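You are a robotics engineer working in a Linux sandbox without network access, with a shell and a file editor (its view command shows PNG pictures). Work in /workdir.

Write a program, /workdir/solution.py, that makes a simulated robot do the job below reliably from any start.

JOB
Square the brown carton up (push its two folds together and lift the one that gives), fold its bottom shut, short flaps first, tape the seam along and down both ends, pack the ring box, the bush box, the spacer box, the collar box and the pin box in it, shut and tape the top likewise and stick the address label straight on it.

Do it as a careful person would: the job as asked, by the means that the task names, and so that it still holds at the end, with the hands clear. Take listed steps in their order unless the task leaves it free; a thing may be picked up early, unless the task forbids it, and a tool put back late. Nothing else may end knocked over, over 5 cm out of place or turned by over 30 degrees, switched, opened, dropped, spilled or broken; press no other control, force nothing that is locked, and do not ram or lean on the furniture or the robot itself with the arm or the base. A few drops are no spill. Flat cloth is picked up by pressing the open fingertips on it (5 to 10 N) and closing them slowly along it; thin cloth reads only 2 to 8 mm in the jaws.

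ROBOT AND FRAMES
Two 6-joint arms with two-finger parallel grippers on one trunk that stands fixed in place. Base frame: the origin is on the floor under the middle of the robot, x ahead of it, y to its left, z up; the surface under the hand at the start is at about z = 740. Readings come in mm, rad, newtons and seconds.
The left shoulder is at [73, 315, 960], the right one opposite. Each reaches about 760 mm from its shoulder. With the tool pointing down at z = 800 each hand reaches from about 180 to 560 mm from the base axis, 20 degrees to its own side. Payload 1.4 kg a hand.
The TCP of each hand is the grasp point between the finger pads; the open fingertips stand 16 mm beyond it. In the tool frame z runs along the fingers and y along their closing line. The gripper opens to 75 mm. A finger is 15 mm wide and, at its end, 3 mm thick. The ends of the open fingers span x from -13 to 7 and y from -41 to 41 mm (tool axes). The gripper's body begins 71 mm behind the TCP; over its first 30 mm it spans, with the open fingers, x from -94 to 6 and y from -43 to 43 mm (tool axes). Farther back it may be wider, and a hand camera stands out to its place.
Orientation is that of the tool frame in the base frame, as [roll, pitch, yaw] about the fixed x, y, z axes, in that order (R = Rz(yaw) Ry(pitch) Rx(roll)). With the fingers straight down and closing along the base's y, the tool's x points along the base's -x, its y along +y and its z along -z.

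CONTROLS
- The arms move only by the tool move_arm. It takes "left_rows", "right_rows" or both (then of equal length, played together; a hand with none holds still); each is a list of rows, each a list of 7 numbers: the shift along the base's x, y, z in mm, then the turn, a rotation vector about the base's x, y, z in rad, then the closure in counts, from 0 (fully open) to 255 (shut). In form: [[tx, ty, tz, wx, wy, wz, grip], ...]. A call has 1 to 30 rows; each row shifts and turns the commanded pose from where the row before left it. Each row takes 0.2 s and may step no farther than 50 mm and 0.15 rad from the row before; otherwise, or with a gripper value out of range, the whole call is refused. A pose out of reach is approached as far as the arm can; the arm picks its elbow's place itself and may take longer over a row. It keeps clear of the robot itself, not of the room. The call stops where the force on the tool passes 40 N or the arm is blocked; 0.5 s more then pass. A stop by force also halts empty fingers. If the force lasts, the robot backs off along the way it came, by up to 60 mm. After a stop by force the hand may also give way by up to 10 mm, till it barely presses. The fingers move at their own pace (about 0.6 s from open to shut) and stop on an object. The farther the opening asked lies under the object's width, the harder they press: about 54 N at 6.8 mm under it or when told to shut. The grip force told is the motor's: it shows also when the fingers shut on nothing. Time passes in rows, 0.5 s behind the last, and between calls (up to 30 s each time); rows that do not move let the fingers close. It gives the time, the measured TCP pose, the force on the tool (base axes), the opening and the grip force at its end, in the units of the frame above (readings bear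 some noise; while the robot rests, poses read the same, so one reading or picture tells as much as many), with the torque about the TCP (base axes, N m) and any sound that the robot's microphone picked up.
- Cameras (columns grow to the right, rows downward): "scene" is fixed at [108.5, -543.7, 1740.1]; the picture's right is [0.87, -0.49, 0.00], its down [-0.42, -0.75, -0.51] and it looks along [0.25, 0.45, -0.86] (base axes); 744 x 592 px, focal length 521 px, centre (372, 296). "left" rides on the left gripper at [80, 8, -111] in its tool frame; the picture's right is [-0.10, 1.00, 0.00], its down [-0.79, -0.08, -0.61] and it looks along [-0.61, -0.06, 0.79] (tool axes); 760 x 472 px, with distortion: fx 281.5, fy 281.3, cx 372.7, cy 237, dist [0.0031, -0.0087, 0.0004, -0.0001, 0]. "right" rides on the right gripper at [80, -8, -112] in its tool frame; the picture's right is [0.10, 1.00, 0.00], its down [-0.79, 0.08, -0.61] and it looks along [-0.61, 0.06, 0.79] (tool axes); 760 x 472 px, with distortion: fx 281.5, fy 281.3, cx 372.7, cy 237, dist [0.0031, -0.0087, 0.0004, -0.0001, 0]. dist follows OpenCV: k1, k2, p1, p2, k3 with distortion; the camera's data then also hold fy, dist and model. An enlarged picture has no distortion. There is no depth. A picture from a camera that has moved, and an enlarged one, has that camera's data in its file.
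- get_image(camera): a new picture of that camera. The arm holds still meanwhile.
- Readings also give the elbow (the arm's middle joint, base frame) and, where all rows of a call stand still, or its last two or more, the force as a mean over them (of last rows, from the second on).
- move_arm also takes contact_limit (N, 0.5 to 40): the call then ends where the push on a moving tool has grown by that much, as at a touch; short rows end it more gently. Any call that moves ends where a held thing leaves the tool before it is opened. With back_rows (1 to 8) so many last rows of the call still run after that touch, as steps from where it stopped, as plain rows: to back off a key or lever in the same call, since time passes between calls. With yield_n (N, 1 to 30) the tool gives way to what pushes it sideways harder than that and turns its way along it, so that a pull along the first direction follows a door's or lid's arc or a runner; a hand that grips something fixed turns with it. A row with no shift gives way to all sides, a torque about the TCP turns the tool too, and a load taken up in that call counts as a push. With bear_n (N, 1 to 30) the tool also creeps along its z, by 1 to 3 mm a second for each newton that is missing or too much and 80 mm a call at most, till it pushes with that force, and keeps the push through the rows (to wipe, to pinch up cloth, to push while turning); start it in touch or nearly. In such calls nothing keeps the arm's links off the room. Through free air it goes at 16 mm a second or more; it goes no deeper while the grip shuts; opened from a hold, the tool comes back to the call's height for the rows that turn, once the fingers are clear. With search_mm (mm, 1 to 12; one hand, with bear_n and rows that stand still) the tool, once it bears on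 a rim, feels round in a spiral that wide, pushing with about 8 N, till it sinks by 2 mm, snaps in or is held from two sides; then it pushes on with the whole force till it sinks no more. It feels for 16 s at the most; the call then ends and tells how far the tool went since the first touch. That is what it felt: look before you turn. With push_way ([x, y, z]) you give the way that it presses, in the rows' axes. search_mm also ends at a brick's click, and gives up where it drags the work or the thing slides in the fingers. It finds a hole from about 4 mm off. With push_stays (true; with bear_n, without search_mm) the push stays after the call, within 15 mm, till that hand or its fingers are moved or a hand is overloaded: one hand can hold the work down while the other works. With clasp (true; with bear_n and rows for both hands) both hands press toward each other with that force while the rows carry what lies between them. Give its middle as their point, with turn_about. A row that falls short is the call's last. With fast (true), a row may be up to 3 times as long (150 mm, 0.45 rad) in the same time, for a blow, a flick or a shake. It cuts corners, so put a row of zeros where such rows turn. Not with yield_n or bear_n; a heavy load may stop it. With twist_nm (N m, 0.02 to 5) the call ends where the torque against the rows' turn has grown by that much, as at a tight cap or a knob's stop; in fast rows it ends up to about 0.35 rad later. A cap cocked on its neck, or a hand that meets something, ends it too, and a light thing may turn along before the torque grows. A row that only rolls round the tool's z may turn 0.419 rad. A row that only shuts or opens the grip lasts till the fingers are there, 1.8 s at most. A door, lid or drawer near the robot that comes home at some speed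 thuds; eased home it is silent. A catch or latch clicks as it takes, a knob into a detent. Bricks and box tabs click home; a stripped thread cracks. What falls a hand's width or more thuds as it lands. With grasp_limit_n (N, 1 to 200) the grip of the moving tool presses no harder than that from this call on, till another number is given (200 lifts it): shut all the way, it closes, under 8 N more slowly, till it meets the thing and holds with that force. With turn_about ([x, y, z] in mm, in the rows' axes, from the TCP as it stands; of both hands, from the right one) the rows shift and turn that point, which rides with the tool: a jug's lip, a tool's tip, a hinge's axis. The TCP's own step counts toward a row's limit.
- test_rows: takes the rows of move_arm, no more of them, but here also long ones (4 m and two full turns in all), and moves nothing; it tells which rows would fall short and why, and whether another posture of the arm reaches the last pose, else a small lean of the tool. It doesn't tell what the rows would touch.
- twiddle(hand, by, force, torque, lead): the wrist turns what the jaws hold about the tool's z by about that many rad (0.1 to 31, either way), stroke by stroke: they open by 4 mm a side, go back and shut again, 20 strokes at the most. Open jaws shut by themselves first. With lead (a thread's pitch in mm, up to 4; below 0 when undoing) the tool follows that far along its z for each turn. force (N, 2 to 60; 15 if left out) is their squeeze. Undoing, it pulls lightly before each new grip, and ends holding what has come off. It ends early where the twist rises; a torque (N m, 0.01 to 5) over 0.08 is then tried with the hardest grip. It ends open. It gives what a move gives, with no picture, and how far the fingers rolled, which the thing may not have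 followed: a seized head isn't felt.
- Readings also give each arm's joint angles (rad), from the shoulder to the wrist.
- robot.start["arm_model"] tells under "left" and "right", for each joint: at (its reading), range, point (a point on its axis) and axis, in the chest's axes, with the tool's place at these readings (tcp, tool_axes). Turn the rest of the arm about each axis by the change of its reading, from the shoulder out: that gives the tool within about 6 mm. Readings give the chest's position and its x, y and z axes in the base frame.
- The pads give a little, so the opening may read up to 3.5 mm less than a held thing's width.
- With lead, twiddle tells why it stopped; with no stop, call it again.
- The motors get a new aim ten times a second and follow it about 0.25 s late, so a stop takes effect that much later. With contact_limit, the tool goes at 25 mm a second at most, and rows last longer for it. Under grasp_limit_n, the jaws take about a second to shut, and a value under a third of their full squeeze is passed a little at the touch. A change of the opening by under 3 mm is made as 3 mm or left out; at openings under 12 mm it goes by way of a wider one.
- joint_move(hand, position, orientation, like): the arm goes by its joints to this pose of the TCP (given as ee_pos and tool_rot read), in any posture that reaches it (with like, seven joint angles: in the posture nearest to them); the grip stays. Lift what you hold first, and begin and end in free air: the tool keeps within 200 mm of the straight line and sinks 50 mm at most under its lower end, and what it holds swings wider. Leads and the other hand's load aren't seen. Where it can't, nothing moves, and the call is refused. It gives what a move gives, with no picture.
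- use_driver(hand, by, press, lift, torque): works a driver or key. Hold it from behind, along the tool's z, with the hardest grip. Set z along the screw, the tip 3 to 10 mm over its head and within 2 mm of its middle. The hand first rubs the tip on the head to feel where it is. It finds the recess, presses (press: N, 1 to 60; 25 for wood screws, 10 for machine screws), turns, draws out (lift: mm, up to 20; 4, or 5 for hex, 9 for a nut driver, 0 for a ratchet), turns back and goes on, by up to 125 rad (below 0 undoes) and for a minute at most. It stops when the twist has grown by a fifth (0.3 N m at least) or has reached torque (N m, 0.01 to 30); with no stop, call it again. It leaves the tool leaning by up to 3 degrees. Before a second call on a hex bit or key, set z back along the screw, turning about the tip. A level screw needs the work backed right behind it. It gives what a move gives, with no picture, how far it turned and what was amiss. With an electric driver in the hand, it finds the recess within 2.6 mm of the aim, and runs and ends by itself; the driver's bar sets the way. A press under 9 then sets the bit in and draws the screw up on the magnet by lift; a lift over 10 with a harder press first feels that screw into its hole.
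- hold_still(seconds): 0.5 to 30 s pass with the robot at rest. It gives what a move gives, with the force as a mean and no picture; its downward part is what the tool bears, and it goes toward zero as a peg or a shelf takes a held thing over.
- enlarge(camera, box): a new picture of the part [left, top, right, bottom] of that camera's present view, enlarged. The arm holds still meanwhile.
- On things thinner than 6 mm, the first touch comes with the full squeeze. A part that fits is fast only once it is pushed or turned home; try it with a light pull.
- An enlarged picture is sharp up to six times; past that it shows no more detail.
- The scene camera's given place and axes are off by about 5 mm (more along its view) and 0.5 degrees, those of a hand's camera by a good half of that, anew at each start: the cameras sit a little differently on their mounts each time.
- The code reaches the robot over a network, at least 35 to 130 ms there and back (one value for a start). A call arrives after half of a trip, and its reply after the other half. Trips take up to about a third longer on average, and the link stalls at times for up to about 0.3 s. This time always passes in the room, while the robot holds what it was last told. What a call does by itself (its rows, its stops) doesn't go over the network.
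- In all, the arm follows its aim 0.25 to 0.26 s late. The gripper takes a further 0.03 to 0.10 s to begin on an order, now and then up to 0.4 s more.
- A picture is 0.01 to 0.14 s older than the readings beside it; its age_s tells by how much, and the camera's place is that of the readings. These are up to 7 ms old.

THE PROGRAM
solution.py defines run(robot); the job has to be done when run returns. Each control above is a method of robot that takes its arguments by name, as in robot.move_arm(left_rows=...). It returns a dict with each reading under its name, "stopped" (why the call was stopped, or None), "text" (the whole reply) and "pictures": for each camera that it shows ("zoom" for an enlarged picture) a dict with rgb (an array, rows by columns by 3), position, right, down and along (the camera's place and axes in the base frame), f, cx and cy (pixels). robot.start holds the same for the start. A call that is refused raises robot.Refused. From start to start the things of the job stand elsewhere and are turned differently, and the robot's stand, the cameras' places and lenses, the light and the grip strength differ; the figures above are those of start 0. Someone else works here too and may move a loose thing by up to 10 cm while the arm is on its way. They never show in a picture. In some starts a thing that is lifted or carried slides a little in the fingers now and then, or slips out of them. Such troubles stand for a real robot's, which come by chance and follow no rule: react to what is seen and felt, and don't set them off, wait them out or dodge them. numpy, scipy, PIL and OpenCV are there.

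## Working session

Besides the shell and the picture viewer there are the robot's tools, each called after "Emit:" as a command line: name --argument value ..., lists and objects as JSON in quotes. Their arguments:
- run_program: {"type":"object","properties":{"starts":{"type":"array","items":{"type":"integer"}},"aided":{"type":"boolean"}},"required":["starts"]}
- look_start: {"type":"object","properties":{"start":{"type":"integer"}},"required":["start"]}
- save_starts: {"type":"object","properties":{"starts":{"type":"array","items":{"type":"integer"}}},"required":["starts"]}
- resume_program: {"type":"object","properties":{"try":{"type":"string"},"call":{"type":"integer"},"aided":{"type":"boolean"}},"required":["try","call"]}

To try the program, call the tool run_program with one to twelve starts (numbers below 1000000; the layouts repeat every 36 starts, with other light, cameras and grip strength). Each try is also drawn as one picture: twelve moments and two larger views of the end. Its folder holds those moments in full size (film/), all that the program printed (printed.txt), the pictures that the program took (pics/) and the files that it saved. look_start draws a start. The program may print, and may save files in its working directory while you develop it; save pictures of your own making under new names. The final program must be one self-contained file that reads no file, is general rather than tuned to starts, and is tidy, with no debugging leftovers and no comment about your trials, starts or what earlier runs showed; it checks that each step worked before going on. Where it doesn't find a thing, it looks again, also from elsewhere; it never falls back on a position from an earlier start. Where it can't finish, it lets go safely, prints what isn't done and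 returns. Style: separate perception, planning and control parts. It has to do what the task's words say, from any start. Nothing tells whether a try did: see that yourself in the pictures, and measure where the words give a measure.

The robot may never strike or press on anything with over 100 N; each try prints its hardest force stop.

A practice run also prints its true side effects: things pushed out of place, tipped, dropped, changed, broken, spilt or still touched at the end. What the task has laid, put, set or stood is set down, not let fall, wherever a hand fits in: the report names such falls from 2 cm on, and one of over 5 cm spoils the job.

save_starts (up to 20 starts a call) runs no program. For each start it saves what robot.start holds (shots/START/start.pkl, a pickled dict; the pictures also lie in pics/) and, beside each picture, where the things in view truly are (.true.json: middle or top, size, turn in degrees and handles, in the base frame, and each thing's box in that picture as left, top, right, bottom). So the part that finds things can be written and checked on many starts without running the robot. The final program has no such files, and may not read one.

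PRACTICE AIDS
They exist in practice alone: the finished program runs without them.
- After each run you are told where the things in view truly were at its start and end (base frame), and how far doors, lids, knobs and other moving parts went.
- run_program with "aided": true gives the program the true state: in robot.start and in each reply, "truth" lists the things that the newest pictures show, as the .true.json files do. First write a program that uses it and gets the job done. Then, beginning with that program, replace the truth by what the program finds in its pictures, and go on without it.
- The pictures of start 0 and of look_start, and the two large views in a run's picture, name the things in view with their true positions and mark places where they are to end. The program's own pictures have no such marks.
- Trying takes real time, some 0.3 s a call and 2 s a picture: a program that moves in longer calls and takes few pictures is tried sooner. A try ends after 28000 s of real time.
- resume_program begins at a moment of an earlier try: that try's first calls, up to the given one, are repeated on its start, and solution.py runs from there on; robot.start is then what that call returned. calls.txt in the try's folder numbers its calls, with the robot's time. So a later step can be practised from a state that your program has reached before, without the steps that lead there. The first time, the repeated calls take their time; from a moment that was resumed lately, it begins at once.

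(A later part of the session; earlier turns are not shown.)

View /workdir/runs/101_start224/film.png

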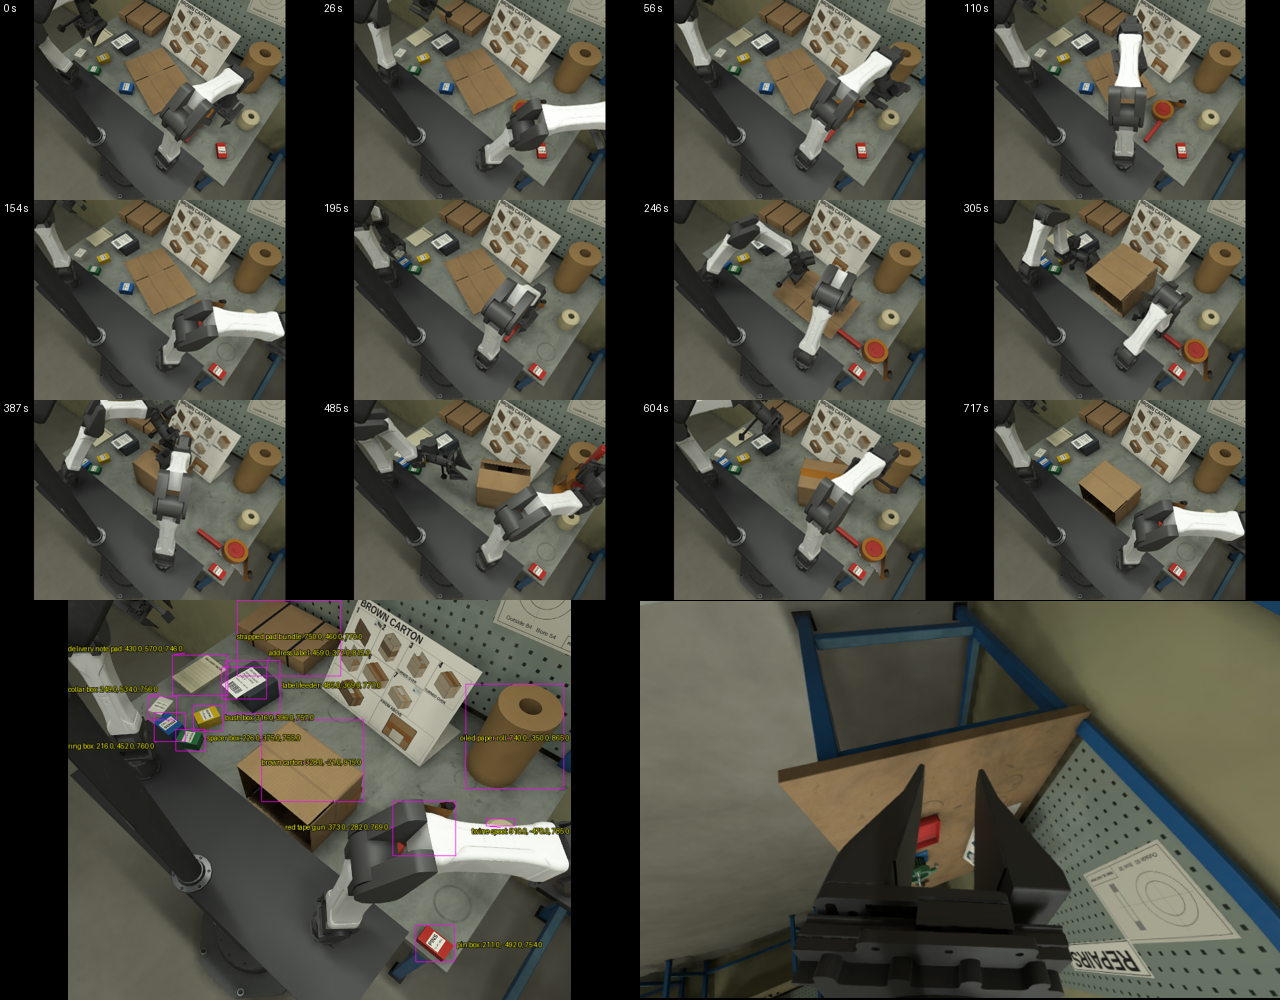

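View /workdir/runs/101_start226/film.png

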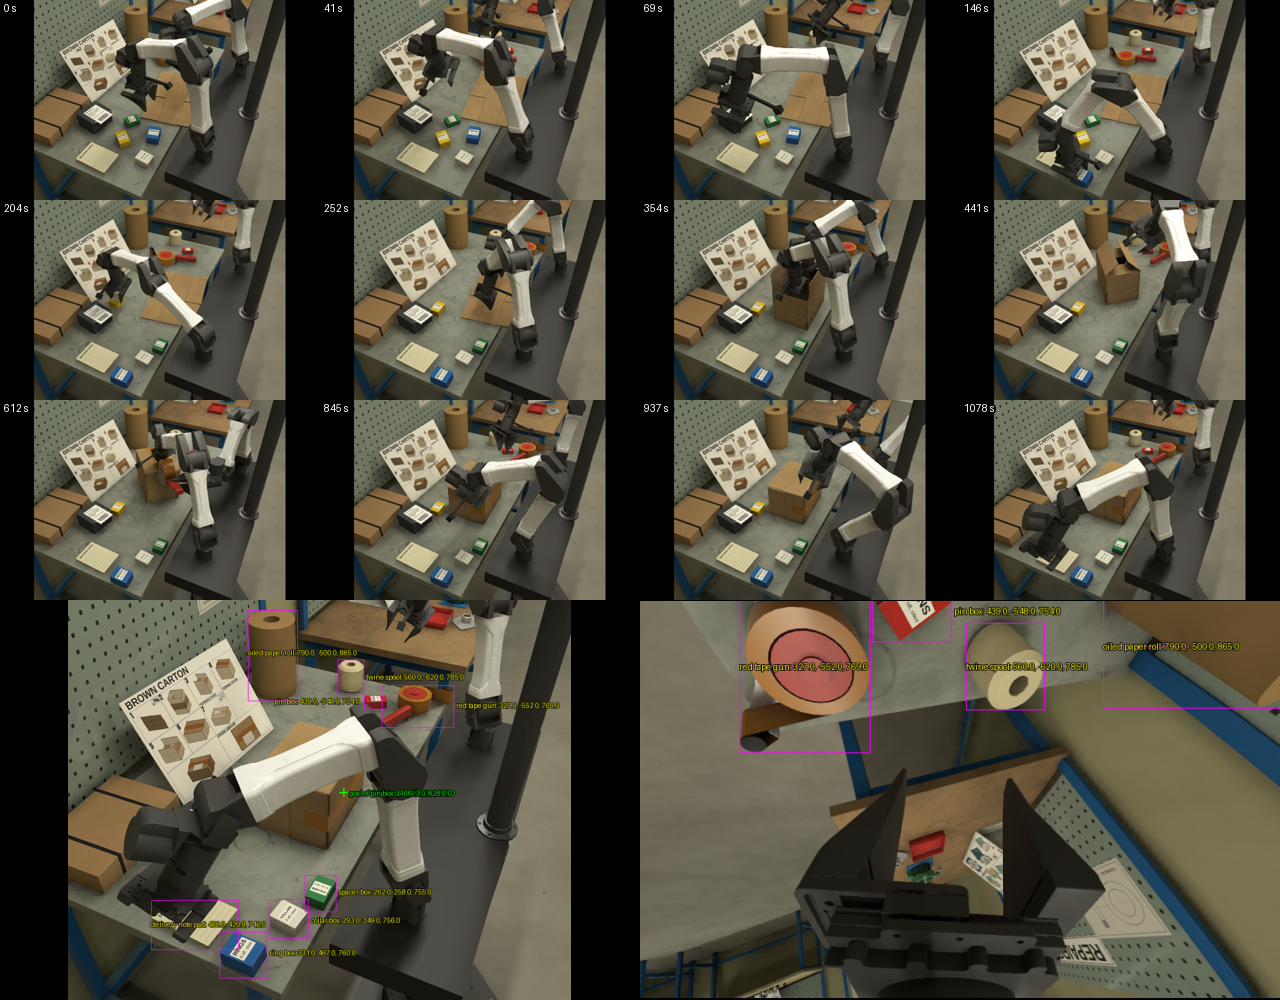

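```bash
cd /workdir; cat src/50_moves.py src/55_eyes.py src/26_carton.py
```

```text
# =============================================================================
# Control: moves that know the room
# =============================================================================

ASIDE = vec(-45, 10, 95, 45, 88, 50)        # a posture out of the other hand's way


def pressing(force, tool_point=TIP):
    return lambda pose: wrench(pose, force, tool_point)


class Mover:
    """Moves the arms among the things on the table."""

    def __init__(self, rig, world):
        self.rig, self.world = rig, world

    def around(self, hand, *left_out):
        """What a hand has to keep clear of."""
        return self.world.solids(*left_out) + body_solids(self.rig[OTHER[hand]].body)

    def travel(self, **goals):
        """Take free hands to their goals by ways that touch nothing."""
        rig = self.rig
        for hand in goals:
            if not rig[hand].homed:
                rig.home(hand)
        postures = {hand: solve_arm(hand, goal)[0] for hand, goal in goals.items()}
        if len(goals) == 2:
            ways = {hand: plan_way(rig[hand].body, q, self.world.solids()) for hand, q in postures.items()}
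            if all(ways.values()) and self.keep_apart(ways):
                return self.check(rig.swing(**ways))
        for hand in sorted(goals, key=lambda hand: -room_at(hand, postures[hand], body_points(rig[hand].body), self.around(hand))):
            way = self.way(hand, postures[hand])
            if not way and len(goals) == 1 and not rig[OTHER[hand]].torque.any():
                self.check(rig.swing(**{OTHER[hand]: self.way(OTHER[hand], ASIDE) or [rig[OTHER[hand]].body.q]}))
                way = self.way(hand, postures[hand])
            if not way:
                raise Trouble('no free way for the %s hand' % hand)
            self.check(rig.swing(**{hand: way}))

    def way(self, hand, posture):
        body, solids = self.rig[hand].body, self.around(hand)
        return plan_way(body, posture, solids) or plan_way(body, posture, solids, 10.0)

    def keep_apart(self, ways):
        """Whether the arms stay apart if they go their ways at once."""
        lines = {}
        for hand, way in ways.items():
            body = self.rig[hand].body
            lines[hand] = [body._replace(q=q) for a, b in zip([body.q] + way, way) for q in joint_line(a, b)]
        on_tool = body_points(lines['left'][0])
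        for share in np.linspace(0, 0.999, 14):
            left, right = (lines[hand][int(share * len(lines[hand]))] for hand in SIDE)
            if clearance(arm_points('left', left.q, on_tool), body_solids(right)) < 35:
                return False
        return True

    def move(self, *arguments, **routes):
        self.check(self.rig.move(*arguments, **routes))

    def check(self, went_through):
        if not went_through:
            raise Stopped(self.rig.stopped)

    def stand_aside(self, *hands):
        self.travel(**{hand: tool_pose(hand, ASIDE) for hand in hands})

    def back_off(self, hand):
        """Take a hand away from whatever it is close to."""
        arm, solids = self.rig[hand], self.around(hand)
        on_tool = body_points(arm.body)

        def room(pose):
            q, spare = solve_arm(hand, pose)
            return min(room_at(hand, q, on_tool, solids), 25) + 3 * min(spare - 2, 0)

        if room(arm.aim) < 20:
            ways = [unit(way) for way in product((-1, 0, 1), (-1, 0, 1), (0, 1)) if any(way)] + [-arm.aim.R[:, 2]]
            way = max(ways, key=lambda way: sum(room(arm.aim.shifted(far * way)) for far in (8, 16, 30, 50)) - 3 * way @ arm.aim.R[:, 2])
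            self.rig.move(50, **{hand: arm.aim.shifted(50 * way)})

    def recover(self):
        """Get both hands into free air and in step with the robot's command."""
        for hand in SIDE:
            self.back_off(hand)
        for hand in SIDE:
            if not self.rig[hand].homed:
                self.rig.home(hand)

    def carry(self, path):
        """Clasp the carton's end walls between the hands and take it along the path."""
        rig, carton = self.rig, self.world.carton
        clasps = {}
        for hand in SIDE:
            clasps[hand], room = best_clasp(hand, carton, path, self.world.solids('carton'))
            if room < -12:
                raise Trouble('the %s hand cannot clasp the carton' % hand)

        def both(*frames, off=0.0):
            return {hand: [frame @ off_wall(hand, clasp, off) for frame in frames] for hand, clasp in clasps.items()}

        def squeezing(hand):
            inward = clasps[hand].R.T @ vec(0, -SIDE[hand] * SQUEEZE, 0)
            return lambda pose: wrench(pose, pose.R @ inward + 0.6 * UP, TIP)

        push = {hand: squeezing(hand) for hand in SIDE}
        rig.jaws(left=CLASP_GAP, right=CLASP_GAP)
        self.travel(**{hand: poses[0] for hand, poses in both(path[0], off=28).items()})
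        self.move(60, **both(path[0], off=7))
        rig.settle(*SIDE)
        self.move(30, push=push, rest=2, **both(path[0]))
        self.move(85, 25, push=push, **both(*path[1:-1]))
        self.move(35, 20, push=push, **both(path[-1]))
        self.world.carton = carton.at(path[-1])
        self.move(30, rest=1, **both(path[-1], off=3))
        self.move(80, **both(path[-1], off=28))


# =============================================================================
# Control: looking at things
# =============================================================================

SURVEY = ((35, 7, 84, 76, 86, -18), (30, -14, 129, 9, 114, -64), (21, -10, 103, 49, 81, -11), (10, 5, 135, -35, 75, 100),
          (-7, 18, 82, 74, 122, 98), (2, 11, 72, 75, 91, 2), (2, -2, 100, 80, 90, -2), (4, 23, 70, 78, 58, -77),
          (-8, 33, 59, 71, 83, -58), (-20, 2, 130, -15, 55, -100), (-45, 20, 68, 74, 75, -97), (-46, 6, 100, 70, 45, -64),
          (-29, 11, 76, 73, 85, -14), (-38, 3, 96, 78, 90, -20), (-39, -16, 125, 27, 43, 41))     # postures over the table
SEARCH_SPOTS = [vec(x, y, TABLE + 20) for x in (330, 540) for y in (-480, -250, 0, 250, 480)]


class Eyes:
    """Points the hands' cameras at things and keeps the world up to date."""

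    def __init__(self, mover):
        self.mover, self.rig, self.world = mover, mover.rig, mover.world
        self.lenses, self.usual = {}, {}        # each hand's camera, and the table's tint in its pictures
        self.sure = False                       # whether the carton is as the world has it

    def survey(self):
        """Look over the whole table, learn the arms' faults from the pictures and find everything."""
        rig, world, views = self.rig, self.world, []
        for left, right in zip(SURVEY, SURVEY[::-1]):
            self.mover.travel(left=tool_pose('left', vec(*left)), right=tool_pose('right', vec(*right)))
            views += rig.look(*SIDE)
        faults, sights = calibrate(views)
        for hand in SIDE:
            rig[hand].correct(faults[hand])
            own = [view for view in views if view.hand == hand]
            self.lenses[hand], self.usual[hand] = Lens(own[0].mount, own[0].f), table_tint(own)
        for i, view in enumerate(views):
            other = views[i ^ 1]
            view.arms = arm_solids(other.hand, other.read + faults[other.hand][:6], other.gap)
            balance(view, self.usual[view.hand])
        world.carton = self.search('flat carton', find_flat, views)
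        world.label = self.search('label', find_label, views)
        world.gun = self.search('tape gun', find_gun, views)
        feeder = feeder_solids(world.label)
        boxes = {name: find_box(views, name, hiders=feeder) for name in BOXES}
        world.boxes = {name: box for name, box in boxes.items() if box}
        known = [solid for solids in world.things().values() for solid in solids]
        world.table = find_table(views, known)
        world.clutter = [find_relief(views, sights, world.table, known)]
        for name in BOXES.keys() - world.boxes.keys():
            world.boxes[name] = self.search(name, lambda views: find_box(views, name, hiders=world.solids()))

    def look(self, *hands):
        views = self.rig.look(*hands)
        for view in views:
            view.arms = body_solids(self.rig[OTHER[view.hand]].body)
            balance(view, self.usual[view.hand])
        return views

    def watch(self, points, facing, distance, hands, earlier=()):
        """Views of the points from places other than those of the earlier views."""
        rig, goals, shunned = self.rig, {}, [view.pose.p for view in earlier]
        bodies = {hand: rig[hand].body for hand in SIDE}
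        for hand in hands:
            solids = self.world.solids() + (body_solids(bodies[OTHER[hand]]) if OTHER[hand] in goals or len(hands) == 1 else [])
            goals[hand] = lookout(bodies[hand], self.lenses[hand], points, facing, solids, distance, shunned)
            bodies[hand] = bodies[hand]._replace(q=solve_arm(hand, goals[hand])[0])
            shunned.append((goals[hand] @ self.lenses[hand].mount).p)
        self.mover.travel(**goals)
        return self.look(*hands)

    def free_hands(self):
        return [hand for hand in SIDE if not self.rig[hand].carried]

    def watch_spot(self, spot, reach=70.0, earlier=()):
        """A view from above of the place round a spot."""
        hands = sorted(self.free_hands(), key=lambda hand: -SIDE[hand] * spot[1])[:1]
        return self.watch(spot + patch((-reach, -reach), (reach, reach), reach / 2), UP, 210 + reach, hands, earlier)

    def search(self, name, find, views=(), near=None):
        """What find makes of the views, or else of more views from all over the table."""
        thing, views = views and find(views), []
        for spot in sorted(SEARCH_SPOTS, key=lambda spot: -spot[1] if near is None else norm(spot - near)):
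            if thing:
                break
            views += self.watch_spot(spot, 110)
            thing = find(views[-3:])
        if not thing:
            raise Trouble('the %s is not to be seen' % name)
        return thing

    def locate(self, name, find, spot, reach, views=()):
        """What find(views, region) makes of the place where a thing was last seen, or else of the whole table."""
        region = region_around(spot, 130)
        thing, views = views and find(views, region), []
        while not thing and len(views) < 3:
            views += self.watch_spot(spot, reach, views)
            thing = find(views, region)
        return thing or self.search(name, lambda views: find(views, BENCH), views, spot)

    def locate_box(self, name, views=()):
        world = self.world
        before, hiders = world.boxes[name].pose, world.solids(name)
        box = self.locate(name, lambda views, region: find_box(views, name, region, hiders, name in world.fallen), before.p, 70, views)
        world.boxes[name] = box._replace(pose=flat_pose(*box.pose.p[:2], before.yaw + wrap(box.pose.yaw - before.yaw, 180), box.pose.p[2]))

    def locate_gun(self):
        self.world.gun = self.locate('tape gun', find_gun, self.world.gun.at(90, 10, 0), 100)

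    def check_gun_hold(self):
        if not still_held(*self.look('right'), self.rig['right'].pose, TAPE_GRASP):
            raise Trouble('the tape gun has shifted in the fingers')

    def locate_label(self):
        self.world.label = self.locate('label', find_label, self.world.label.p, 70)

    def label_left_behind(self):
        """Whether the left hand, just off the feeder, still sees the label on it."""
        return colour_at(self.look('left'), self.world.label.at(patch((-20, -30), (50, 30))), 'white').mean() > 0.5

    def stuck_label(self):
        """The label's frame on the carton, or None."""
        views = self.locate_carton()
        carton = self.world.carton
        return find_stuck_label(views, carton) or find_stuck_label(self.watch_spot(carton.seam.p, 90, views), carton)

    def locate_carton(self, *guesses, **loose):
        """Find the opened carton near one of the guesses. Gives the views that showed it."""
        world, views = self.world, []
        guesses = guesses or [world.carton]
        points = np.vstack([panel.corners[:4] for name, panel in world.carton.panels().items() for _ in range(1 + 2 * ('upper' in name))])
        middle = world.carton.pose.p
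        facing = (points - middle) / np.linalg.norm(points - middle, axis=1, keepdims=True) + 0.7 * UP
        for attempt in range(3):
            views += self.watch(points + 0.06 * (points - middle), facing, 410, self.free_hands(), views)
            carton, fit = find_carton(views, guesses, loose, world.solids('carton'))
            if fit > 0.78 - 0.08 * attempt:
                world.carton, self.sure = carton, True
                self.check_boxes(views)
                return views
            if not attempt:
                guesses = [guess.moved(guess.place + shift) for guess in guesses[::1 + len(guesses) // 4]
                           for shift in product((0, -50, 50), (0, -50, 50), (0, -20, 20))]
        raise Trouble('the carton is not as expected')

    def locate_lying(self):
        """Find the carton as it lies, anywhere from flat to past square."""
        flat = flat_frame(self.world.carton)
        self.locate_carton(*[raised(flat, angle) for angle in np.arange(FLAT, 120, 8)], shear=10)

    def locate_flaps(self):
        carton = self.world.carton
        others = [carton.bent(near=angle, far=angle) for angle in (50, 90) if carton.upper['near'] > HALF_SHUT]
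        return self.locate_carton(carton, *others, shear=3, **dict.fromkeys(FLAP_TURN, 16))

    def tints_at(self, points, facing, hand, views):
        """The tints of points on a face; where the views do not show it, the hand looks at it."""
        more = []
        while face_tints(views + more, points, facing) is None:
            if len(more) == 3:
                raise Trouble('the carton cannot be seen well')
            more += self.watch(points.reshape(-1, 3), facing, 280, [hand], more)
        return face_tints(views + more, points, facing)

    def taped(self):
        """Whether tape lies all along the seam and goes on down both ends."""
        views = self.locate_flaps()
        return all(tape_share(self.tints_at(*place, views)) > 0.8 for place in tape_places(self.world.carton))

    def make_sure(self):
        """Find the carton anew if there has been trouble since it was last seen."""
        if not self.sure:
            self.locate_flaps()

    def check_boxes(self, views):
        """Find anew each box that the views do not show where it was."""
        for name, box in list(self.world.boxes.items()):
            if colour_at(views, box.pose.at(box_ends(box.half)), BOXES[name][0], self.world.solids(name), 1.0).mean() < 0.35:
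                self.locate_box(name)


# =============================================================================
# Perception: the opened carton
# =============================================================================

SHRINK = 4
FLAP_ANGLES = {**dict.fromkeys(ENDS, np.arange(-80, 125, 8)), **dict.fromkeys(SIDES, np.arange(-12, 96, 6))}


def outline(view, solids):
    """Where the solids are in a view made smaller by SHRINK."""
    mask = np.zeros((view.rgb.shape[0] // SHRINK, view.rgb.shape[1] // SHRINK), np.uint8)
    for solid in solids:
        local = view.pose.local(solid.corners)
        if local[:, 2].max() > 20:
            pixels = (view.centre + 0.5 + view.f * local[:, :2] / np.maximum(local[:, 2:], 20)) / SHRINK - 0.5
            cv2.fillConvexPoly(mask, cv2.convexHull(np.int32(8 * pixels)), 1, shift=3)
    return mask


def card_map(view):
    """Above 0 where the view shows card or tape, below 0 where it shows something else."""
    tints = view.tints.whole
    card = (np.maximum(likeness(tints, 'card'), likeness(tints, 'tape')) - 0.5) * view.usable
    blocked = cv2.dilate(outline(view, view.arms), np.ones((3, 3)))
    return cv2.resize(card, blocked.shape[::-1], interpolation=cv2.INTER_AREA) * (1 - blocked)


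def climb(worth, start, steps):
    """The values near start at which worth is highest."""
    values, best = start, worth(start)
    for scale in (1, 1, 0.5, 0.5, 0.25):
        for step in np.diag(scale * steps)[steps > 0]:
            for way in (step, -step):
                before = best
                while (trial := worth(values + way)) > best:
                    values, best = values + way, trial
                if best > before:
                    break
    return values


def aligned(view, solids, hiders):
    """The view with its camera moved by the little that puts the solids on its edges."""
    def moved(values):
        turn = rot_x(values[3]) @ rot_y(values[4]) @ rot_z(values[5])
        return Pose(view.pose.p + values[:3] - turn @ view.pose.p, turn)

    def build(values):
        return [solid._replace(pose=moved(values) @ solid.pose) for solid in solids]

    out = copy(view)
    out.pose = moved(fit_edges([view], build, np.zeros(6), (2.5, 2.5, 2.5, 0.5, 0.5, 0.5), hiders, (5, 3, 2), 16.0)).inverse() @ view.pose
    return out


def find_carton(views, guesses, loose, hiders=()):
    """The carton that the views show, near one of the guesses, and how well it fits, from 0 to 1.

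    Loose tells by how many degrees the shear and the upper flaps may be off; the others are about as guessed."""
    maps = [card_map(view) for view in views]

    def overlap(carton):
        solids = carton.solids()
        return sum(float((card * outline(view, solids)).sum()) for view, card in zip(views, maps))

    guess = max(guesses, key=overlap)
    start = np.r_[guess.place, guess.shear, [guess.upper[name] for name in FLAP_TURN], 0, 0, 0]
    leeway = np.r_[25, 25, 8, [loose.get(name, 1.5) for name in ('shear', *FLAP_TURN)], 1.5, 0.5, 0.5]

    def build(values):
        carton = guess._replace(shear=max(values[3], FLAT - 90)).moved(values[:3]).bent(**dict(zip(FLAP_TURN, values[4:8])))
        return carton.at(Pose(carton.pose.p + values[8] * UP, rot_x(values[9]) @ rot_y(values[10]) @ carton.pose.R))

    def refined(views, values):
        return fit_edges(views, lambda values: build(values).solids(), values, leeway, hiders, (6, 4, 3, 2), 12.0)

    def scanned(views, values):
        """The same values with each loose flap at the angle that the views bear out best."""
        def evidence(trial):
            carton = build(trial)
            support, count = edge_support(views, carton.solids(), (), 16.0, 2.0)
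            return (support - 0.55) * count + 0.05 * overlap(carton) - 0.05 * np.abs(trial - start)[4:8].sum()

        for name in SIDES + ENDS:
            index = 4 + list(FLAP_TURN).index(name)
            if name in loose:
                covered = name in ENDS and max(values[4], values[6]) > 28
                angles = [max(90, values[index])] if covered else np.r_[values[index], FLAP_ANGLES[name]]
                values = max((np.r_[values[:index], angle, values[index + 1:]] for angle in angles), key=evidence)
        return values

    steps = np.r_[10, 10, 4, np.where(leeway[3:8] > 2, leeway[3:8] / 2, 0), 0, 0, 0]
    values = climb(lambda values: overlap(build(values)) - 3 * (((values - start) / leeway) ** 2).sum(), start, steps)
    for _ in range(3):
        values = refined(views, values)
        sharper = [aligned(view, build(values).solids(), hiders) for view in views]
        before, values = values, scanned(sharper, values)
        if np.abs(values - before).max() < 7:
            break
    carton = build(refined(sharper, values))
    inside = np.concatenate([card[outline(view, carton.solids()) > 0] for view, card in zip(views, maps)])
    brown = (inside > 0).sum() / (np.count_nonzero(inside) + 50)
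    return carton, min(edge_support(sharper, carton.solids(), hiders, 12.0)[0] / 0.75, brown)


def shows_in(views, carton, name):
    """Whether the views show the colour of the named box within the carton."""
    inside = carton.rim.at(np.vstack([patch((-70, -105), (70, 105), 6) + z * UP for z in (-55, -25)]))
    return np.count_nonzero(colour_at(views, inside, BOXES[name][0], carton.solids()) > 0.4) > 12


def tape_places(carton):
    """The tape's way along the seam and down the ends: rows of points on it and on either side, the way they face and who can see them."""
    seam, across = carton.seam, (-52, -8, 0, 8, 52)
    return [(seam.at(np.array([[(u, w, 0) for w in across] for u in range(-112, 113, 8)])), UP, 'left')] + [
        (seam.at(np.array([[(side * (LENGTH / 2 + 2.7), w, -z) for w in across] for z in range(10, 35, 4)])), side * seam.R[:, 0], hand)
        for hand, side in SIDE.items()]


def face_tints(views, points, facing):
    """The tints of points on a face in the best view of it, NaN where they are hidden; None if no view shows it well."""
    best = (0, None)
    for view in views:
        pixels = view.project(points)
        shown = view.shows(pixels) & ~hidden(view.pose.p, points, view.arms)
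        squareness = unit(view.pose.p - points.reshape(-1, 3).mean(axis=0)) @ facing
        if shown.mean() > 0.7 and squareness > 0.35 and squareness * shown.mean() > best[0]:
            best = (squareness * shown.mean(), np.where(shown[..., None], view.tints.at(pixels), np.nan))
    return best[1]


def tape_share(tints):
    """How much of a way shows tape, which is redder than the card on either side."""
    redder = tints[:, 1:-1, 0] - np.nanmedian(tints[:, [0, -1], 0])
    return (redder[np.isfinite(redder)] > 0.045).mean()
```

```bash
cd /workdir; ls runs/101_start226/pics | grep png | tr '\n' ' ' | cut -c400-1400; echo; ls runs/101_start226/film; cat src/32_carton_plan.py | sed -n 1,121p
```

```text
t.png 069_right.png 072_left.png 073_right.png 081_left.png 107_left.png 128_left.png 151_right.png 172_left.png 173_right.png 183_left.png 184_right.png 209_left.png 210_right.png 223_left.png 224_right.png 235_left.png 236_right.png 259_left.png 260_right.png 275_left.png 276_right.png 294_right.png 305_right.png 309_left.png 310_right.png 325_right.png 334_right.png 396_left.png 397_right.png 400_right.png 413_left.png 414_right.png 418_left.png 419_right.png 422_left.png 423_right.png 426_left.png 427_right.png 430_left.png 431_right.png 446_left.png 447_right.png 450_left.png 451_right.png 455_left.png 456_right.png 459_left.png 460_right.png 464_left.png 465_right.png 468_left.png 469_right.png 472_left.png 473_right.png 476_left.png 477_right.png 492_left.png 493_right.png 496_left.png 497_right.png 500_left.png 501_right.png 504_left.png 505_right.png 508_left.png 509_right.png 513_left.png 514_right.png 517_left.png 518_right.png 521_left.png 522_right.png 525_left.png 526_righ

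00_0s.png
01_41s.png
02_69s.png
03_146s.png
04_204s.png
05_252s.png
06_354s.png
07_441s.png
08_612s.png
09_845s.png
10_937s.png
11_1078s.png


# =============================================================================
# Planning: how the hands work the carton
# =============================================================================

# ----------------------------------------------------------------------------- squaring it up

def drag_pose(hand, flat, height):
    """A fingertip over the flat carton. The hand leans the more, the farther it has to reach."""
    point = vec(0, 70 if hand == 'left' else -200, height)
    x, y, _ = flat.at(point)
    return flat @ placed(point, rot_y(-np.interp(math.hypot(x - 73, y - 315 * SIDE[hand]), (495, 560), (12, 32))) @ DOWN, TIP)


def drag_path(flat, goal, solids):
    """Frames through which the flat carton slides to its goal with most room from the solids."""
    def path_by(detour):
        via = flat.toward(goal, 0.5)
        via = Pose(via.p + (*detour[:2], 0), flat.toward(goal, detour[2]).R)
        return [a.toward(b, share) for a, b in ((flat, via), (via, goal)) for share in (0.25, 0.5, 0.75, 1)]

    def room(detour):
        return clearance(points_of([flat_solids(frame)[0] for frame in path_by(detour)], 20.0), solids)

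    detours = product((0, -25, 25), (0, -25, -50), (0.5, 0.1, 0.9))
    return path_by(best_of([(math.hypot(x, y) / 20 + abs(share - 0.5), (x, y, share)) for x, y, share in detours], room, 20)[0])


def stop_pose(flat, y, z=-1.0):
    """The left fingertips on the table, as a stop for the left fold."""
    return flat @ placed((0, y, z), rot_x(-48) @ DOWN, (0, 3, 16))


def straddle_pose(flat, angle, gap, y=0.0, z=-1.0):
    """The right fingers astride the right fold, when the end walls are raised by angle."""
    lean = np.interp(angle, (8, 25, 80, 135), (25, 40, 38, 22))
    fold = vec(0, -LENGTH / 2 - WIDTH * cos(angle), 2 * CARD + WIDTH * sin(angle))
    return flat @ placed(fold + (0, y + gap * cos(lean), z), rot_x(lean) @ DOWN, (0, gap / 2, 16))


def squaring_sweep(flat):
    return sweep(flat_solids(flat) + raised(flat, 135).solids(),
                 left=[stop_pose(flat, 106), stop_pose(flat, 160), stop_pose(flat, 210, 10)],
                 right=[straddle_pose(flat, angle, 20) for angle in (2, 30, 90, 135)])


# ----------------------------------------------------------------------------- moving it

CLASP_GAP, SQUEEZE = 64.0, 11.0


def clasp_pose(hand, spot, pitch, slant):
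    """Both fingertips on an end wall, as near to spot as they fit, in the carton's frame.

    The fingers slant toward the way that pitch names; with a slant above 0 their flat side faces the wall."""
    side, along = SIDE[hand], vec(cos(pitch), 0, -sin(pitch))
    fingers = cos(slant) * vec(0, -side, 0) + sin(slant) * along
    bounds = vec(WIDTH - 18, 0, DEPTH - 16) / 2 - np.abs(along[::-1]) * (CLASP_GAP + 2) / 2
    point = np.clip(spot, -bounds, bounds) + vec(0, side * (LENGTH / 2 + 3), 0)
    return placed(point, axes(fingers, -along), (5 if slant > 0 else -8, 0, 16))


def clasp_spot(path):
    """Where to press on the end walls: for a turn, well above the middle as it will stand, so that its weight helps."""
    up = path[-1].R[2]
    return up * (15 if path[0].R[2] @ up > 0.7 else 42)


def off_wall(hand, clasp, distance):
    return clasp.shifted(0, SIDE[hand] * distance, 0)


def clasp_line(hand, clasp, path):
    away = off_wall(hand, clasp, 28)
    return [path[0] @ away, path[-1] @ away] + [frame @ clasp for frame in path]


def best_clasp(hand, carton, path, solids):
    """The clasp that has most room all along the carton's path, and that room."""
    own, on_tool, spot = carton.at(ORIGIN).solids(), hand_points(CLASP_GAP), clasp_spot(path)
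    options = []
    for pitch, slant in product(range(-180, 180, 10), (-25, -15, 20, 30, 40, 48, 58, 68)):
        clasp = clasp_pose(hand, spot, pitch, slant)
        line = clasp_line(hand, clasp, path)
        if margin(hand, line[:2]) > -5:
            options.append((abs(slant - 25) / 10 + norm((clasp.at(TIP) - spot)[::2]) / 2 - min(margin(hand, line), 20), clasp))

    def room(clasp):
        postures = [solve_arm(hand, pose) for pose in clasp_line(hand, clasp, path)]
        sent = [strained(hand, frame @ clasp, -SIDE[hand] * SQUEEZE * frame.R[:, 1], TIP) for frame in (path[0], path[-1])]
        return min([clearance(clasp.at(PALM), own), 10 + 3 * np.min([sent - LIMITS[:, 0], LIMITS[:, 1] - sent])]
                   + [min(3 * spare, room_at(hand, q, on_tool, solids)) for q, spare in postures])

    return best_of(options, lambda clasp: 2 * room(clasp), 40) if options else (None, -math.inf)


def slide_path(carton, place):
    return [carton.pose.toward(carton.moved(place).pose, share) for share in np.linspace(0, 1, 5)]


def tumble_path(carton, place):
    """A quarter turn forward about the carton's length, high enough to clear the table should it lag behind the hands."""
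    path = [carton.moved(carton.place + (place - carton.place) * angle / 90, angle).pose for angle in np.linspace(0, 90, 10)]
    heights = np.maximum.accumulate([frame.p[2] for frame in path]) + 16
    return path[:1] + [frame.shifted(0, 0, z - frame.p[2]) for frame, z in zip(path, heights)] + [path[-1].shifted(0, 0, 16), path[-1]]


def carry_sweep(carton, path, solids):
    out = sweep([solid for frame in path[::2] + path[-1:] for solid in carton.at(frame).solids()])
    for hand in SIDE:
        clasp, _ = best_clasp(hand, carton, path, solids)
        if clasp is None:
            return out._replace(spare=-200)
        out |= sweep(on_tool=hand_points(CLASP_GAP), **{hand: clasp_line(hand, clasp, path)})
    return out


# ----------------------------------------------------------------------------- its flaps

def short_pose(hand, rim, angle, out=0.0, aside=0.0):
```

```bash
cd /workdir; sed -n 120,260p src/34_table_plan.py; cat dev/mock.py | head -80
```

```text
    others = [(other.pose, best_grasp(other, world.solids(name, key))[0]) for key, other in world.boxes.items() if key != name]
    others += [(gun, gun_grasp(CARRY_GRASP)) for gun in (world.gun, layout.gun_rest) if gun]
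    fingers = np.vstack([(pose @ other.hold).at(hand_points(other.gap)) for pose, other in others])
    side, height, options = SIDE[grasp.hand], TABLE + box.half[2], []
    for x, y in product(range(200, 600, 14), range(130, 680, 14)):
        middle = vec(x, side * y, height)
        if on_table(table, middle) > 25 and clearance(middle[None], solids) > 25 and np.linalg.norm(busy - middle, axis=1).min() > 28:
            cost = norm(middle - box.pose.p) / 200 + abs(math.hypot(x - 60, y - 300) - 330) / 50
            options += [(cost + abs(wrap(yaw - box.pose.yaw)) / 100, flat_pose(x, side * y, yaw, height)) for yaw in range(0, 360, 30)]

    def room(pose):
        there = box._replace(pose=pose)
        points = there.points()
        least = min(on_table(table, points).min() + 8, there.distance(busy).min() - BERTH, clearance(points, solids))
        if least < 0:
            return least - 20
        later = min(best_grasp(there, solids + layout.open_carton.solids(), 2)[1], there.distance(fingers).min())
        return min(least + 6, grasp_room(grasp, pose, solids), max(later, 2 + later / 10))

    return best_of(options, room, 16)


def gun_grasp(hold):
    return Grasp('right', hold, 20.0, 54.0)


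def drooped_head(tool, gun):
    """Where the gun's head would come to if it turned a little between the pads."""
    return gun_solids(tool @ Pose(np.zeros(3), rot_y(10 * np.sign(tool.R[:, 1] @ gun.R[:, 1]))) @ tool.inverse() @ gun)[2:3]


def gun_sweep(gun):
    return sweep(gun_solids(gun), hand_points(50), right=[(gun @ hold).backed(height) for hold in (TAPE_GRASP, CARRY_GRASP)
                                                           for height in (0, HOVER + 15)])


def best_gun_rest(world, busy):
    """Where the gun can lie out of the way such that the hand can take it either way."""
    fixtures, boxes = world.fixtures(), list(world.boxes.values())
    options = [(abs(x - 340) / 60 + abs(y + 380) / 80 + abs(yaw + 82) / 10, flat_pose(x, y, yaw, TABLE + GUN_HEIGHT))
               for x, y, yaw in product(range(230, 460, 20), range(-460, -290, 20), range(-110, -49, 10))]

    def room(gun):
        solids = gun_solids(gun)
        least = min(on_table(world.table, gun.at(np.array([(60, 0, 0), GUN_ROLL, (150, -20, 0)]))).min() - 15, clearance(busy, solids))
        if least < 0:
            return least - 20
        taken = gun_sweep(gun)
        return min(least, taken.room(fixtures), 25) - 2 * (clearance(taken.points, boxes) < 20)

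    gun, worth = best_of(options, room, 25)
    if worth < -5:
        raise Trouble('no free place for the tape gun')
    return gun


def best_place(world, wanted, spans, carton, *works):
    """The place (x, y, yaw) near the wanted one where the carton stands on the table and each work(place) has room."""
    fixtures = world.fixtures()

    def room(place):
        low = np.vstack([panel.corners for panel in carton.moved(place).solids()])
        least = on_table(world.table, place + 0.8 * (low[low[:, 2] < TABLE + 5] - place)).min()
        for work in works:
            least = min(least, work(place).room(fixtures)) if least > -10 else least
        return least

    return best_of([(norm(np.multiply(step, (1, 1, 4))) / 12, np.add(wanted, step)) for step in product(*spans)], room, 22)[0]


def place_clear_of(world, gun):
    """The nearest place for the carton that leaves room to lay the gun down."""
    carton, solids = world.carton, world.solids('carton')
    needed = sweep(gun_solids(gun), hand_points(50), right=[(gun @ CARRY_GRASP).backed(height) for height in (0, HOVER)]).points

    def room(place):
        least = clearance(needed, carton.moved(place).solids())
        if least < 0 or norm(place - carton.place) < 1:
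            return least
        return min(least, carry_sweep(carton, slide_path(carton, place), solids).room(solids))

    steps = product((-20, 0, 20), (0, 30, 50, 70, 90), (0, -10, -20))
    return best_of([(norm(step) / 12, carton.place + step) for step in steps], room, 18)[0]


def low_points(sweeps):
    """The sweeps' points near the table, thinned out."""
    points = np.vstack([step.points for step in sweeps])
    points = points[points[:, 2] < TABLE + 90]
    return points[np.unique(np.rint(points / 12), axis=0, return_index=True)[1]]


class Layout:
    """Where each step is done with the carton, and the space that the steps take."""

    def __init__(self, world):
        near = (range(-80, 61, 20), range(-75, 26, 25), (0,))
        turned = (range(-60, 61, 20), range(-50, 51, 25), range(-12, 7, 6))
        fixtures, flat, lying = world.fixtures(), flat_frame(world.carton), raised(ORIGIN, 90)
        standing = lying.moved(lying.place, 90)
        closed = standing.bent(**SHUT_FLAPS)
        tipped = closed.moved(closed.place, 90)
        upright = tipped.moved(tipped.place, 90).inverted()
        full = upright.bent(**SHUT_FLAPS)
        taken = []

        def carried(carton, start, make_path):
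            return lambda place: carry_sweep(carton.moved(start), make_path(carton.moved(start), place), fixtures)

        def choose(wanted, spans, carton, *works):
            place = best_place(world, wanted, spans, carton, *works)
            taken.extend(work(place) for work in works)
            return place

        def packing(place):
            return spreading_sweep(upright.moved(place)) | folding_sweep(upright.moved(place), packed=True)

        self.squaring = choose((410, 15, 0), near, lying, lambda place: squaring_sweep(flat_pose(*place)),
                               lambda place: sweep([flat_solids(frame)[0] for frame in drag_path(flat, flat_pose(*place), fixtures)[3:]]))
        self.folding = choose((400, 0, 0), near, standing, lambda place: folding_sweep(standing.moved(place)),
                              carried(lying, self.squaring, tumble_path))
        self.bottom = choose((450, -115, 42), turned, closed, lambda place: taping_sweep(closed.moved(place), EMPTY),
                             carried(closed, self.folding, slide_path))
        self.tipping = choose((420, 0, 0), (near[0], near[1], (0, 12, 24)), tipped, carried(closed, self.bottom, tumble_path))
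        self.packing = choose((390, 0, 0), near, upright, packing, carried(tipped, self.tipping, tumble_path))
        self.top = choose((440, -85, 36), turned, full,
                          lambda place: taping_sweep(full.moved(place), FULL) | labelling_sweep(full.moved(place)),
                          carried(full, self.packing, slide_path))
        self.open_carton = upright.moved(self.packing).bent(left=-66, right=-66)
        taken.append(sweep([flat_solids(frame)[0] for frame in drag_path(flat, flat_pose(*self.squaring), fixtures)]))
        self.gun_rest = best_gun_rest(world, low_points(taken))
        self.busy = low_points(taken + [gun_sweep(self.gun_rest)])

    def in_way(self, box):
        return box.distance(self.busy).min() < BERTH - 4
exec(open('/workdir/dev/lay.py').read().split("if __name__")[0])
# offline: the whole job with perfect arms and stubbed eyes.  mock.py PART SEED [layouts]
from types import SimpleNamespace as NS
import copy as cp
BASE=Run('093_start9').job(62)
class Ref(Exception): pass
def send(s,commands,**o):
    for h,c in commands.items():
        a=s[h]; a.sent=c[-1]; q,m=solve_arm(h,a.aim); a.read=q-a.fault[:6]-a.bend(q); a.opening=FULL_GAP*(1-a.grip/SHUT)
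        if m<-0.5: M.log.append('REACH %s %.1f in %s'%(h,m,[f.name for f in traceback.extract_stack()[-7:-2]]))
    M.t+=0.5+0.2*len(c); s.heard+='rip'; return True
Rig.send=send
Rig.call=lambda s,name,**a: {'text':'every row is in reach'}
Rig.home=lambda s,h: setattr(s[h],'homed',True)
Eyes.look=lambda s,*H: [NS(hand=h,pose=s.rig[h].pose@s.lenses[h].mount) for h in H]
class M: pass
def find_carton(views,guesses,loose,hiders=()):
    c=guesses[0]; return c.moved(c.place+M.d.normal(size=3)*(3,3,1.2)),0.95
Eyes.locate_lying=lambda s: s.locate_carton()
Eyes.check_boxes=lambda s,v: None
def find_box(views,name,*a,**k):
    W=M.W; b=W.boxes[name]
    T=os.environ.get('TUMBLE','').split(',')
    if name[:-4] in [t[:-1] for t in T] and not tumbled(b) and W.carton.upper['left']<-40:
        l,w,h=BOXES[name][1]; return box_on_table((*b.pose.p[:2],b.pose.yaw),(l,h,w) if name[:-4]+'S' in T else (w,h,l))
    if name==M.jump and M.d.random()<0.5:
        M.jump=None
        for _ in range(200):
            c=b._replace(pose=b.pose.shifted(rot_z(M.d.uniform(0,360))@vec(M.d.uniform(50,90),0,0)))
            if clearance(c.points(),W.solids(name))>5 and on_table(W.table,c.points()).min()>10: return c
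    return b
find_gun=lambda *a: M.W.gun
find_label=lambda *a: M.W.label
still_held=shows_in=lambda *a: True
Eyes.label_left_behind=lambda s: False
find_stuck_label=lambda v,c: label_frame(c)
def taped(s):
    s.world.carton=s.world.carton.bent(**SHUT_FLAPS); V=s.locate_flaps(); p,f,h=tape_places(s.world.carton)[2]; s.watch(p.reshape(-1,3),f,280,[h]); return True
Eyes.taped=taped
Porter.holds=lambda s,g: True
_draw=Porter.draw
def draw_(s,t,p,g): M.log.append('draw %s lean %.0f %s->%s'%(t.hand,deg(math.acos(-t.hold.R[2,2])),p.p[:2].round(),g.p[:2].round())); _draw(s,t,p,g)
Porter.draw=draw_
_put=Porter.put
def put_(s,g,p,*a): g.width!=20 and M.log.append('put %s %s'%(g.hand[0],p.p[:2].round())); return _put(s,g,p,*a)
Porter.put=put_
_pack=Porter.pack
def pack_(s,g,*a): g.hand=='right' and M.log.append('packR'); return _pack(s,g,*a)
Porter.pack=pack_
def mock(s,seed):
    W=world_of(s); W.lifted={}; W.fallen=set(); W.carton=raised(W.flat,FLAT); L=layout_of(s,W); j=Job.__new__(Job); j.__dict__.update(BASE.__dict__,passes=0,strip_laid=False)
    rig=Rig.__new__(Rig); rig.robot=NS(Refused=Ref); rig.arms=cp.deepcopy(BASE.rig.arms); rig.stopped=None; rig.heard=''
    j.rig,j.world,j.layout,j.in_hand,j.gun_home=rig,W,L,{},W.gun; j.mover=Mover(rig,W); j.eyes,j.porter=Eyes(j.mover),Porter(j.mover); j.eyes.lenses=BASE.eyes.lenses
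    M.W,M.log,M.t,M.d=W,[],0,np.random.default_rng(100*s+seed); M.jump=seed and (os.environ.get("JUMP") or list(BOXES)[M.d.integers(5)]); t=time.process_time(); times=[]
    global print
    pr=print; print=lambda *a,**k: M.log.append(' '.join(map(str,a)))
    try:
        for name,step in j.steps()[1:]+j.closing_steps():
            t0=time.process_time()
            if not j.attempt(name,step): M.log.append('FAILED'); break
            times.append(round(time.process_time()-t0))
    except Exception: M.log.append(traceback.format_exc()[-700:])
    print=pr; print(s,seed,'moves %.0f cpu %.0f'%(M.t,time.process_time()-t),times,M.log,flush=True)
if __name__=='__main__':
    for s in [int(a) for a in sys.argv[3:]] or ALL[int(sys.argv[1])::2]: mock(s,int(sys.argv[2]))
```

```bash
cd /workdir; python3 - <<'E'
import cv2,numpy as np
N=['396_left','397_right','413_left','414_right','418_left','419_right','422_left','423_right','426_left','427_right','430_left','431_right','446_left','447_right','450_left','451_right']
I=[]
for n in N:
    im=cv2.resize(cv2.imread('runs/101_start226/pics/%s.png'%n),(380,236)); cv2.putText(im,n,(4,16),0,0.55,(0,255,255),2); I.append(im)
cv2.imwrite('/tmp/m.png',np.vstack([np.hstack(I[i:i+4]) for i in range(0,16,4)]))
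E
awk '$1>=355 && $1<=420' runs/101_start226/calls.txt | awk '{printf "%s %s %s; ", $1,$2,substr($4,1,1)}'; sed -n 1,140p src/15_shapes.py | grep -n "class Carton" ; sed -n '/^class Carton/,/^def /p' src/15_shapes.py
```

```text
355 654.2 m; 356 655.0 m; 357 655.1 g; 358 656.9 m; 359 663.1 m; 360 664.5 m; 361 665.9 m; 362 667.5 m; 363 673.6 m; 364 675.0 m; 365 676.2 m; 366 677.4 m; 367 681.4 m; 368 682.2 m; 369 682.3 g; 370 682.4 g; 371 690.3 m; 372 692.9 m; 373 693.7 m; 374 693.8 g; 375 693.9 g; 376 698.0 m; 377 698.8 m; 378 698.9 g; 379 699.0 g; 380 701.3 m; 381 702.1 m; 382 702.2 g; 383 702.3 g; 384 705.3 m; 385 706.1 m; 386 706.2 g; 387 706.3 g; 388 708.3 m; 389 715.4 m; 390 719.6 m; 391 720.8 m; 392 722.2 m; 393 723.6 m; 394 725.2 m; 395 727.0 m; 396 728.8 m; 397 730.0 m; 398 731.2 m; 399 735.0 m; 400 735.8 m; 401 735.8 g; 402 735.9 g; 403 739.0 m; 404 739.8 m; 405 739.9 g; 406 740.0 g; 407 747.9 m; 408 750.3 m; 409 751.1 m; 410 751.1 g; 411 751.2 g; 412 753.5 m; 413 754.3 m; 414 754.4 g; 415 754.5 g; 416 758.9 m; 417 759.7 m; 418 759.8 g; 419 759.9 g; 420 765.2 m; class Carton(namedtuple('Carton', 'pose upper lower shear')):
    """The opened carton. Its frame lies amid the walls: x across, y along, z toward the upper flaps.

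    A flap's angle is 0 in line with its wall and 90 when shut; shear is how far the walls are from square."""

    def panels(self):
        """Walls and flaps by name."""
        out = {}
        for name, turn in FLAP_TURN.items():
            if name in ENDS:
                wall, half = Pose(rot_z(turn) @ vec(LENGTH / 2 + 0.8, 0, 0), rot_z(turn + self.shear)), WIDTH / 2
            else:
                wall, half = Pose(rot_z(turn + self.shear) @ vec(WIDTH / 2 + 0.8, 0, 0), rot_z(turn)), LENGTH / 2
            wall = self.pose @ wall
            out[name] = block(wall, (-CARD / 2, -half - 1, -DEPTH / 2), (CARD / 2, half + 1, DEPTH / 2))
            hinge = DEPTH / 2 - (CARD if name in ENDS else 0)
            for end, way, angles in (('upper', 1, self.upper), ('lower', -1, self.lower)):
                flap = wall @ Pose(vec(0, 0, way * hinge), rot_y(-way * angles[name]))
                out[end + ' ' + name] = block(flap, (-CARD / 2, 2 - half, 0), (CARD / 2, half - 2, way * FLAP))
        return out

    def solids(self):
        return list(self.panels().values())

    def at(self, pose):
        return self._replace(pose=pose)

    def bent(self, **angles):
        return self._replace(upper={**self.upper, **angles})

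    def rested(self):
        """The same carton with its lowest point on the table."""
        low = min(panel.pose.p[2] - np.abs(panel.pose.R[2]) @ panel.half for panel in self.solids())
        return self.at(self.pose.shifted(0, 0, TABLE - low))

    @property
    def place(self):
        """Where it stands: x, y and the yaw of its length from the base's y."""
        return vec(*self.pose.p[:2], deg(math.atan2(-self.pose.R[0, 1], self.pose.R[1, 1])))

    def moved(self, place, tilt=0.0):
        """The same carton at another place, tipped forward about its length by tilt."""
        turn = rot_z(place[2]) @ rot_y(tilt) @ rot_z(-self.place[2])
        return self.at(Pose(vec(*place[:2], TABLE), turn @ self.pose.R)).rested()

    def inverted(self):
        """The same carton, described with its lower flaps as the upper ones."""
        upper, lower = ({**angles, 'near': angles['far'], 'far': angles['near']} for angles in (self.lower, self.upper))
        return Carton(self.pose @ Pose(np.zeros(3), rot_y(180)), upper, lower, -self.shear)

    @property
    def half_shut(self):
        return min(self.upper[name] for name in SIDES) >= HALF_SHUT

    @property
    def rim(self):
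        """The frame at the hinges of the upper short flaps."""
        return Pose(self.pose.at(0, 0, DEPTH / 2 - CARD), self.pose.R)

    @property
    def seam(self):
        """The frame on the shut upper flaps, x along the seam toward the left."""
        return Pose(self.pose.at(0, 0, DEPTH / 2 + CARD / 2), self.pose.R @ rot_z(90))


def raised(flat, angle):
```

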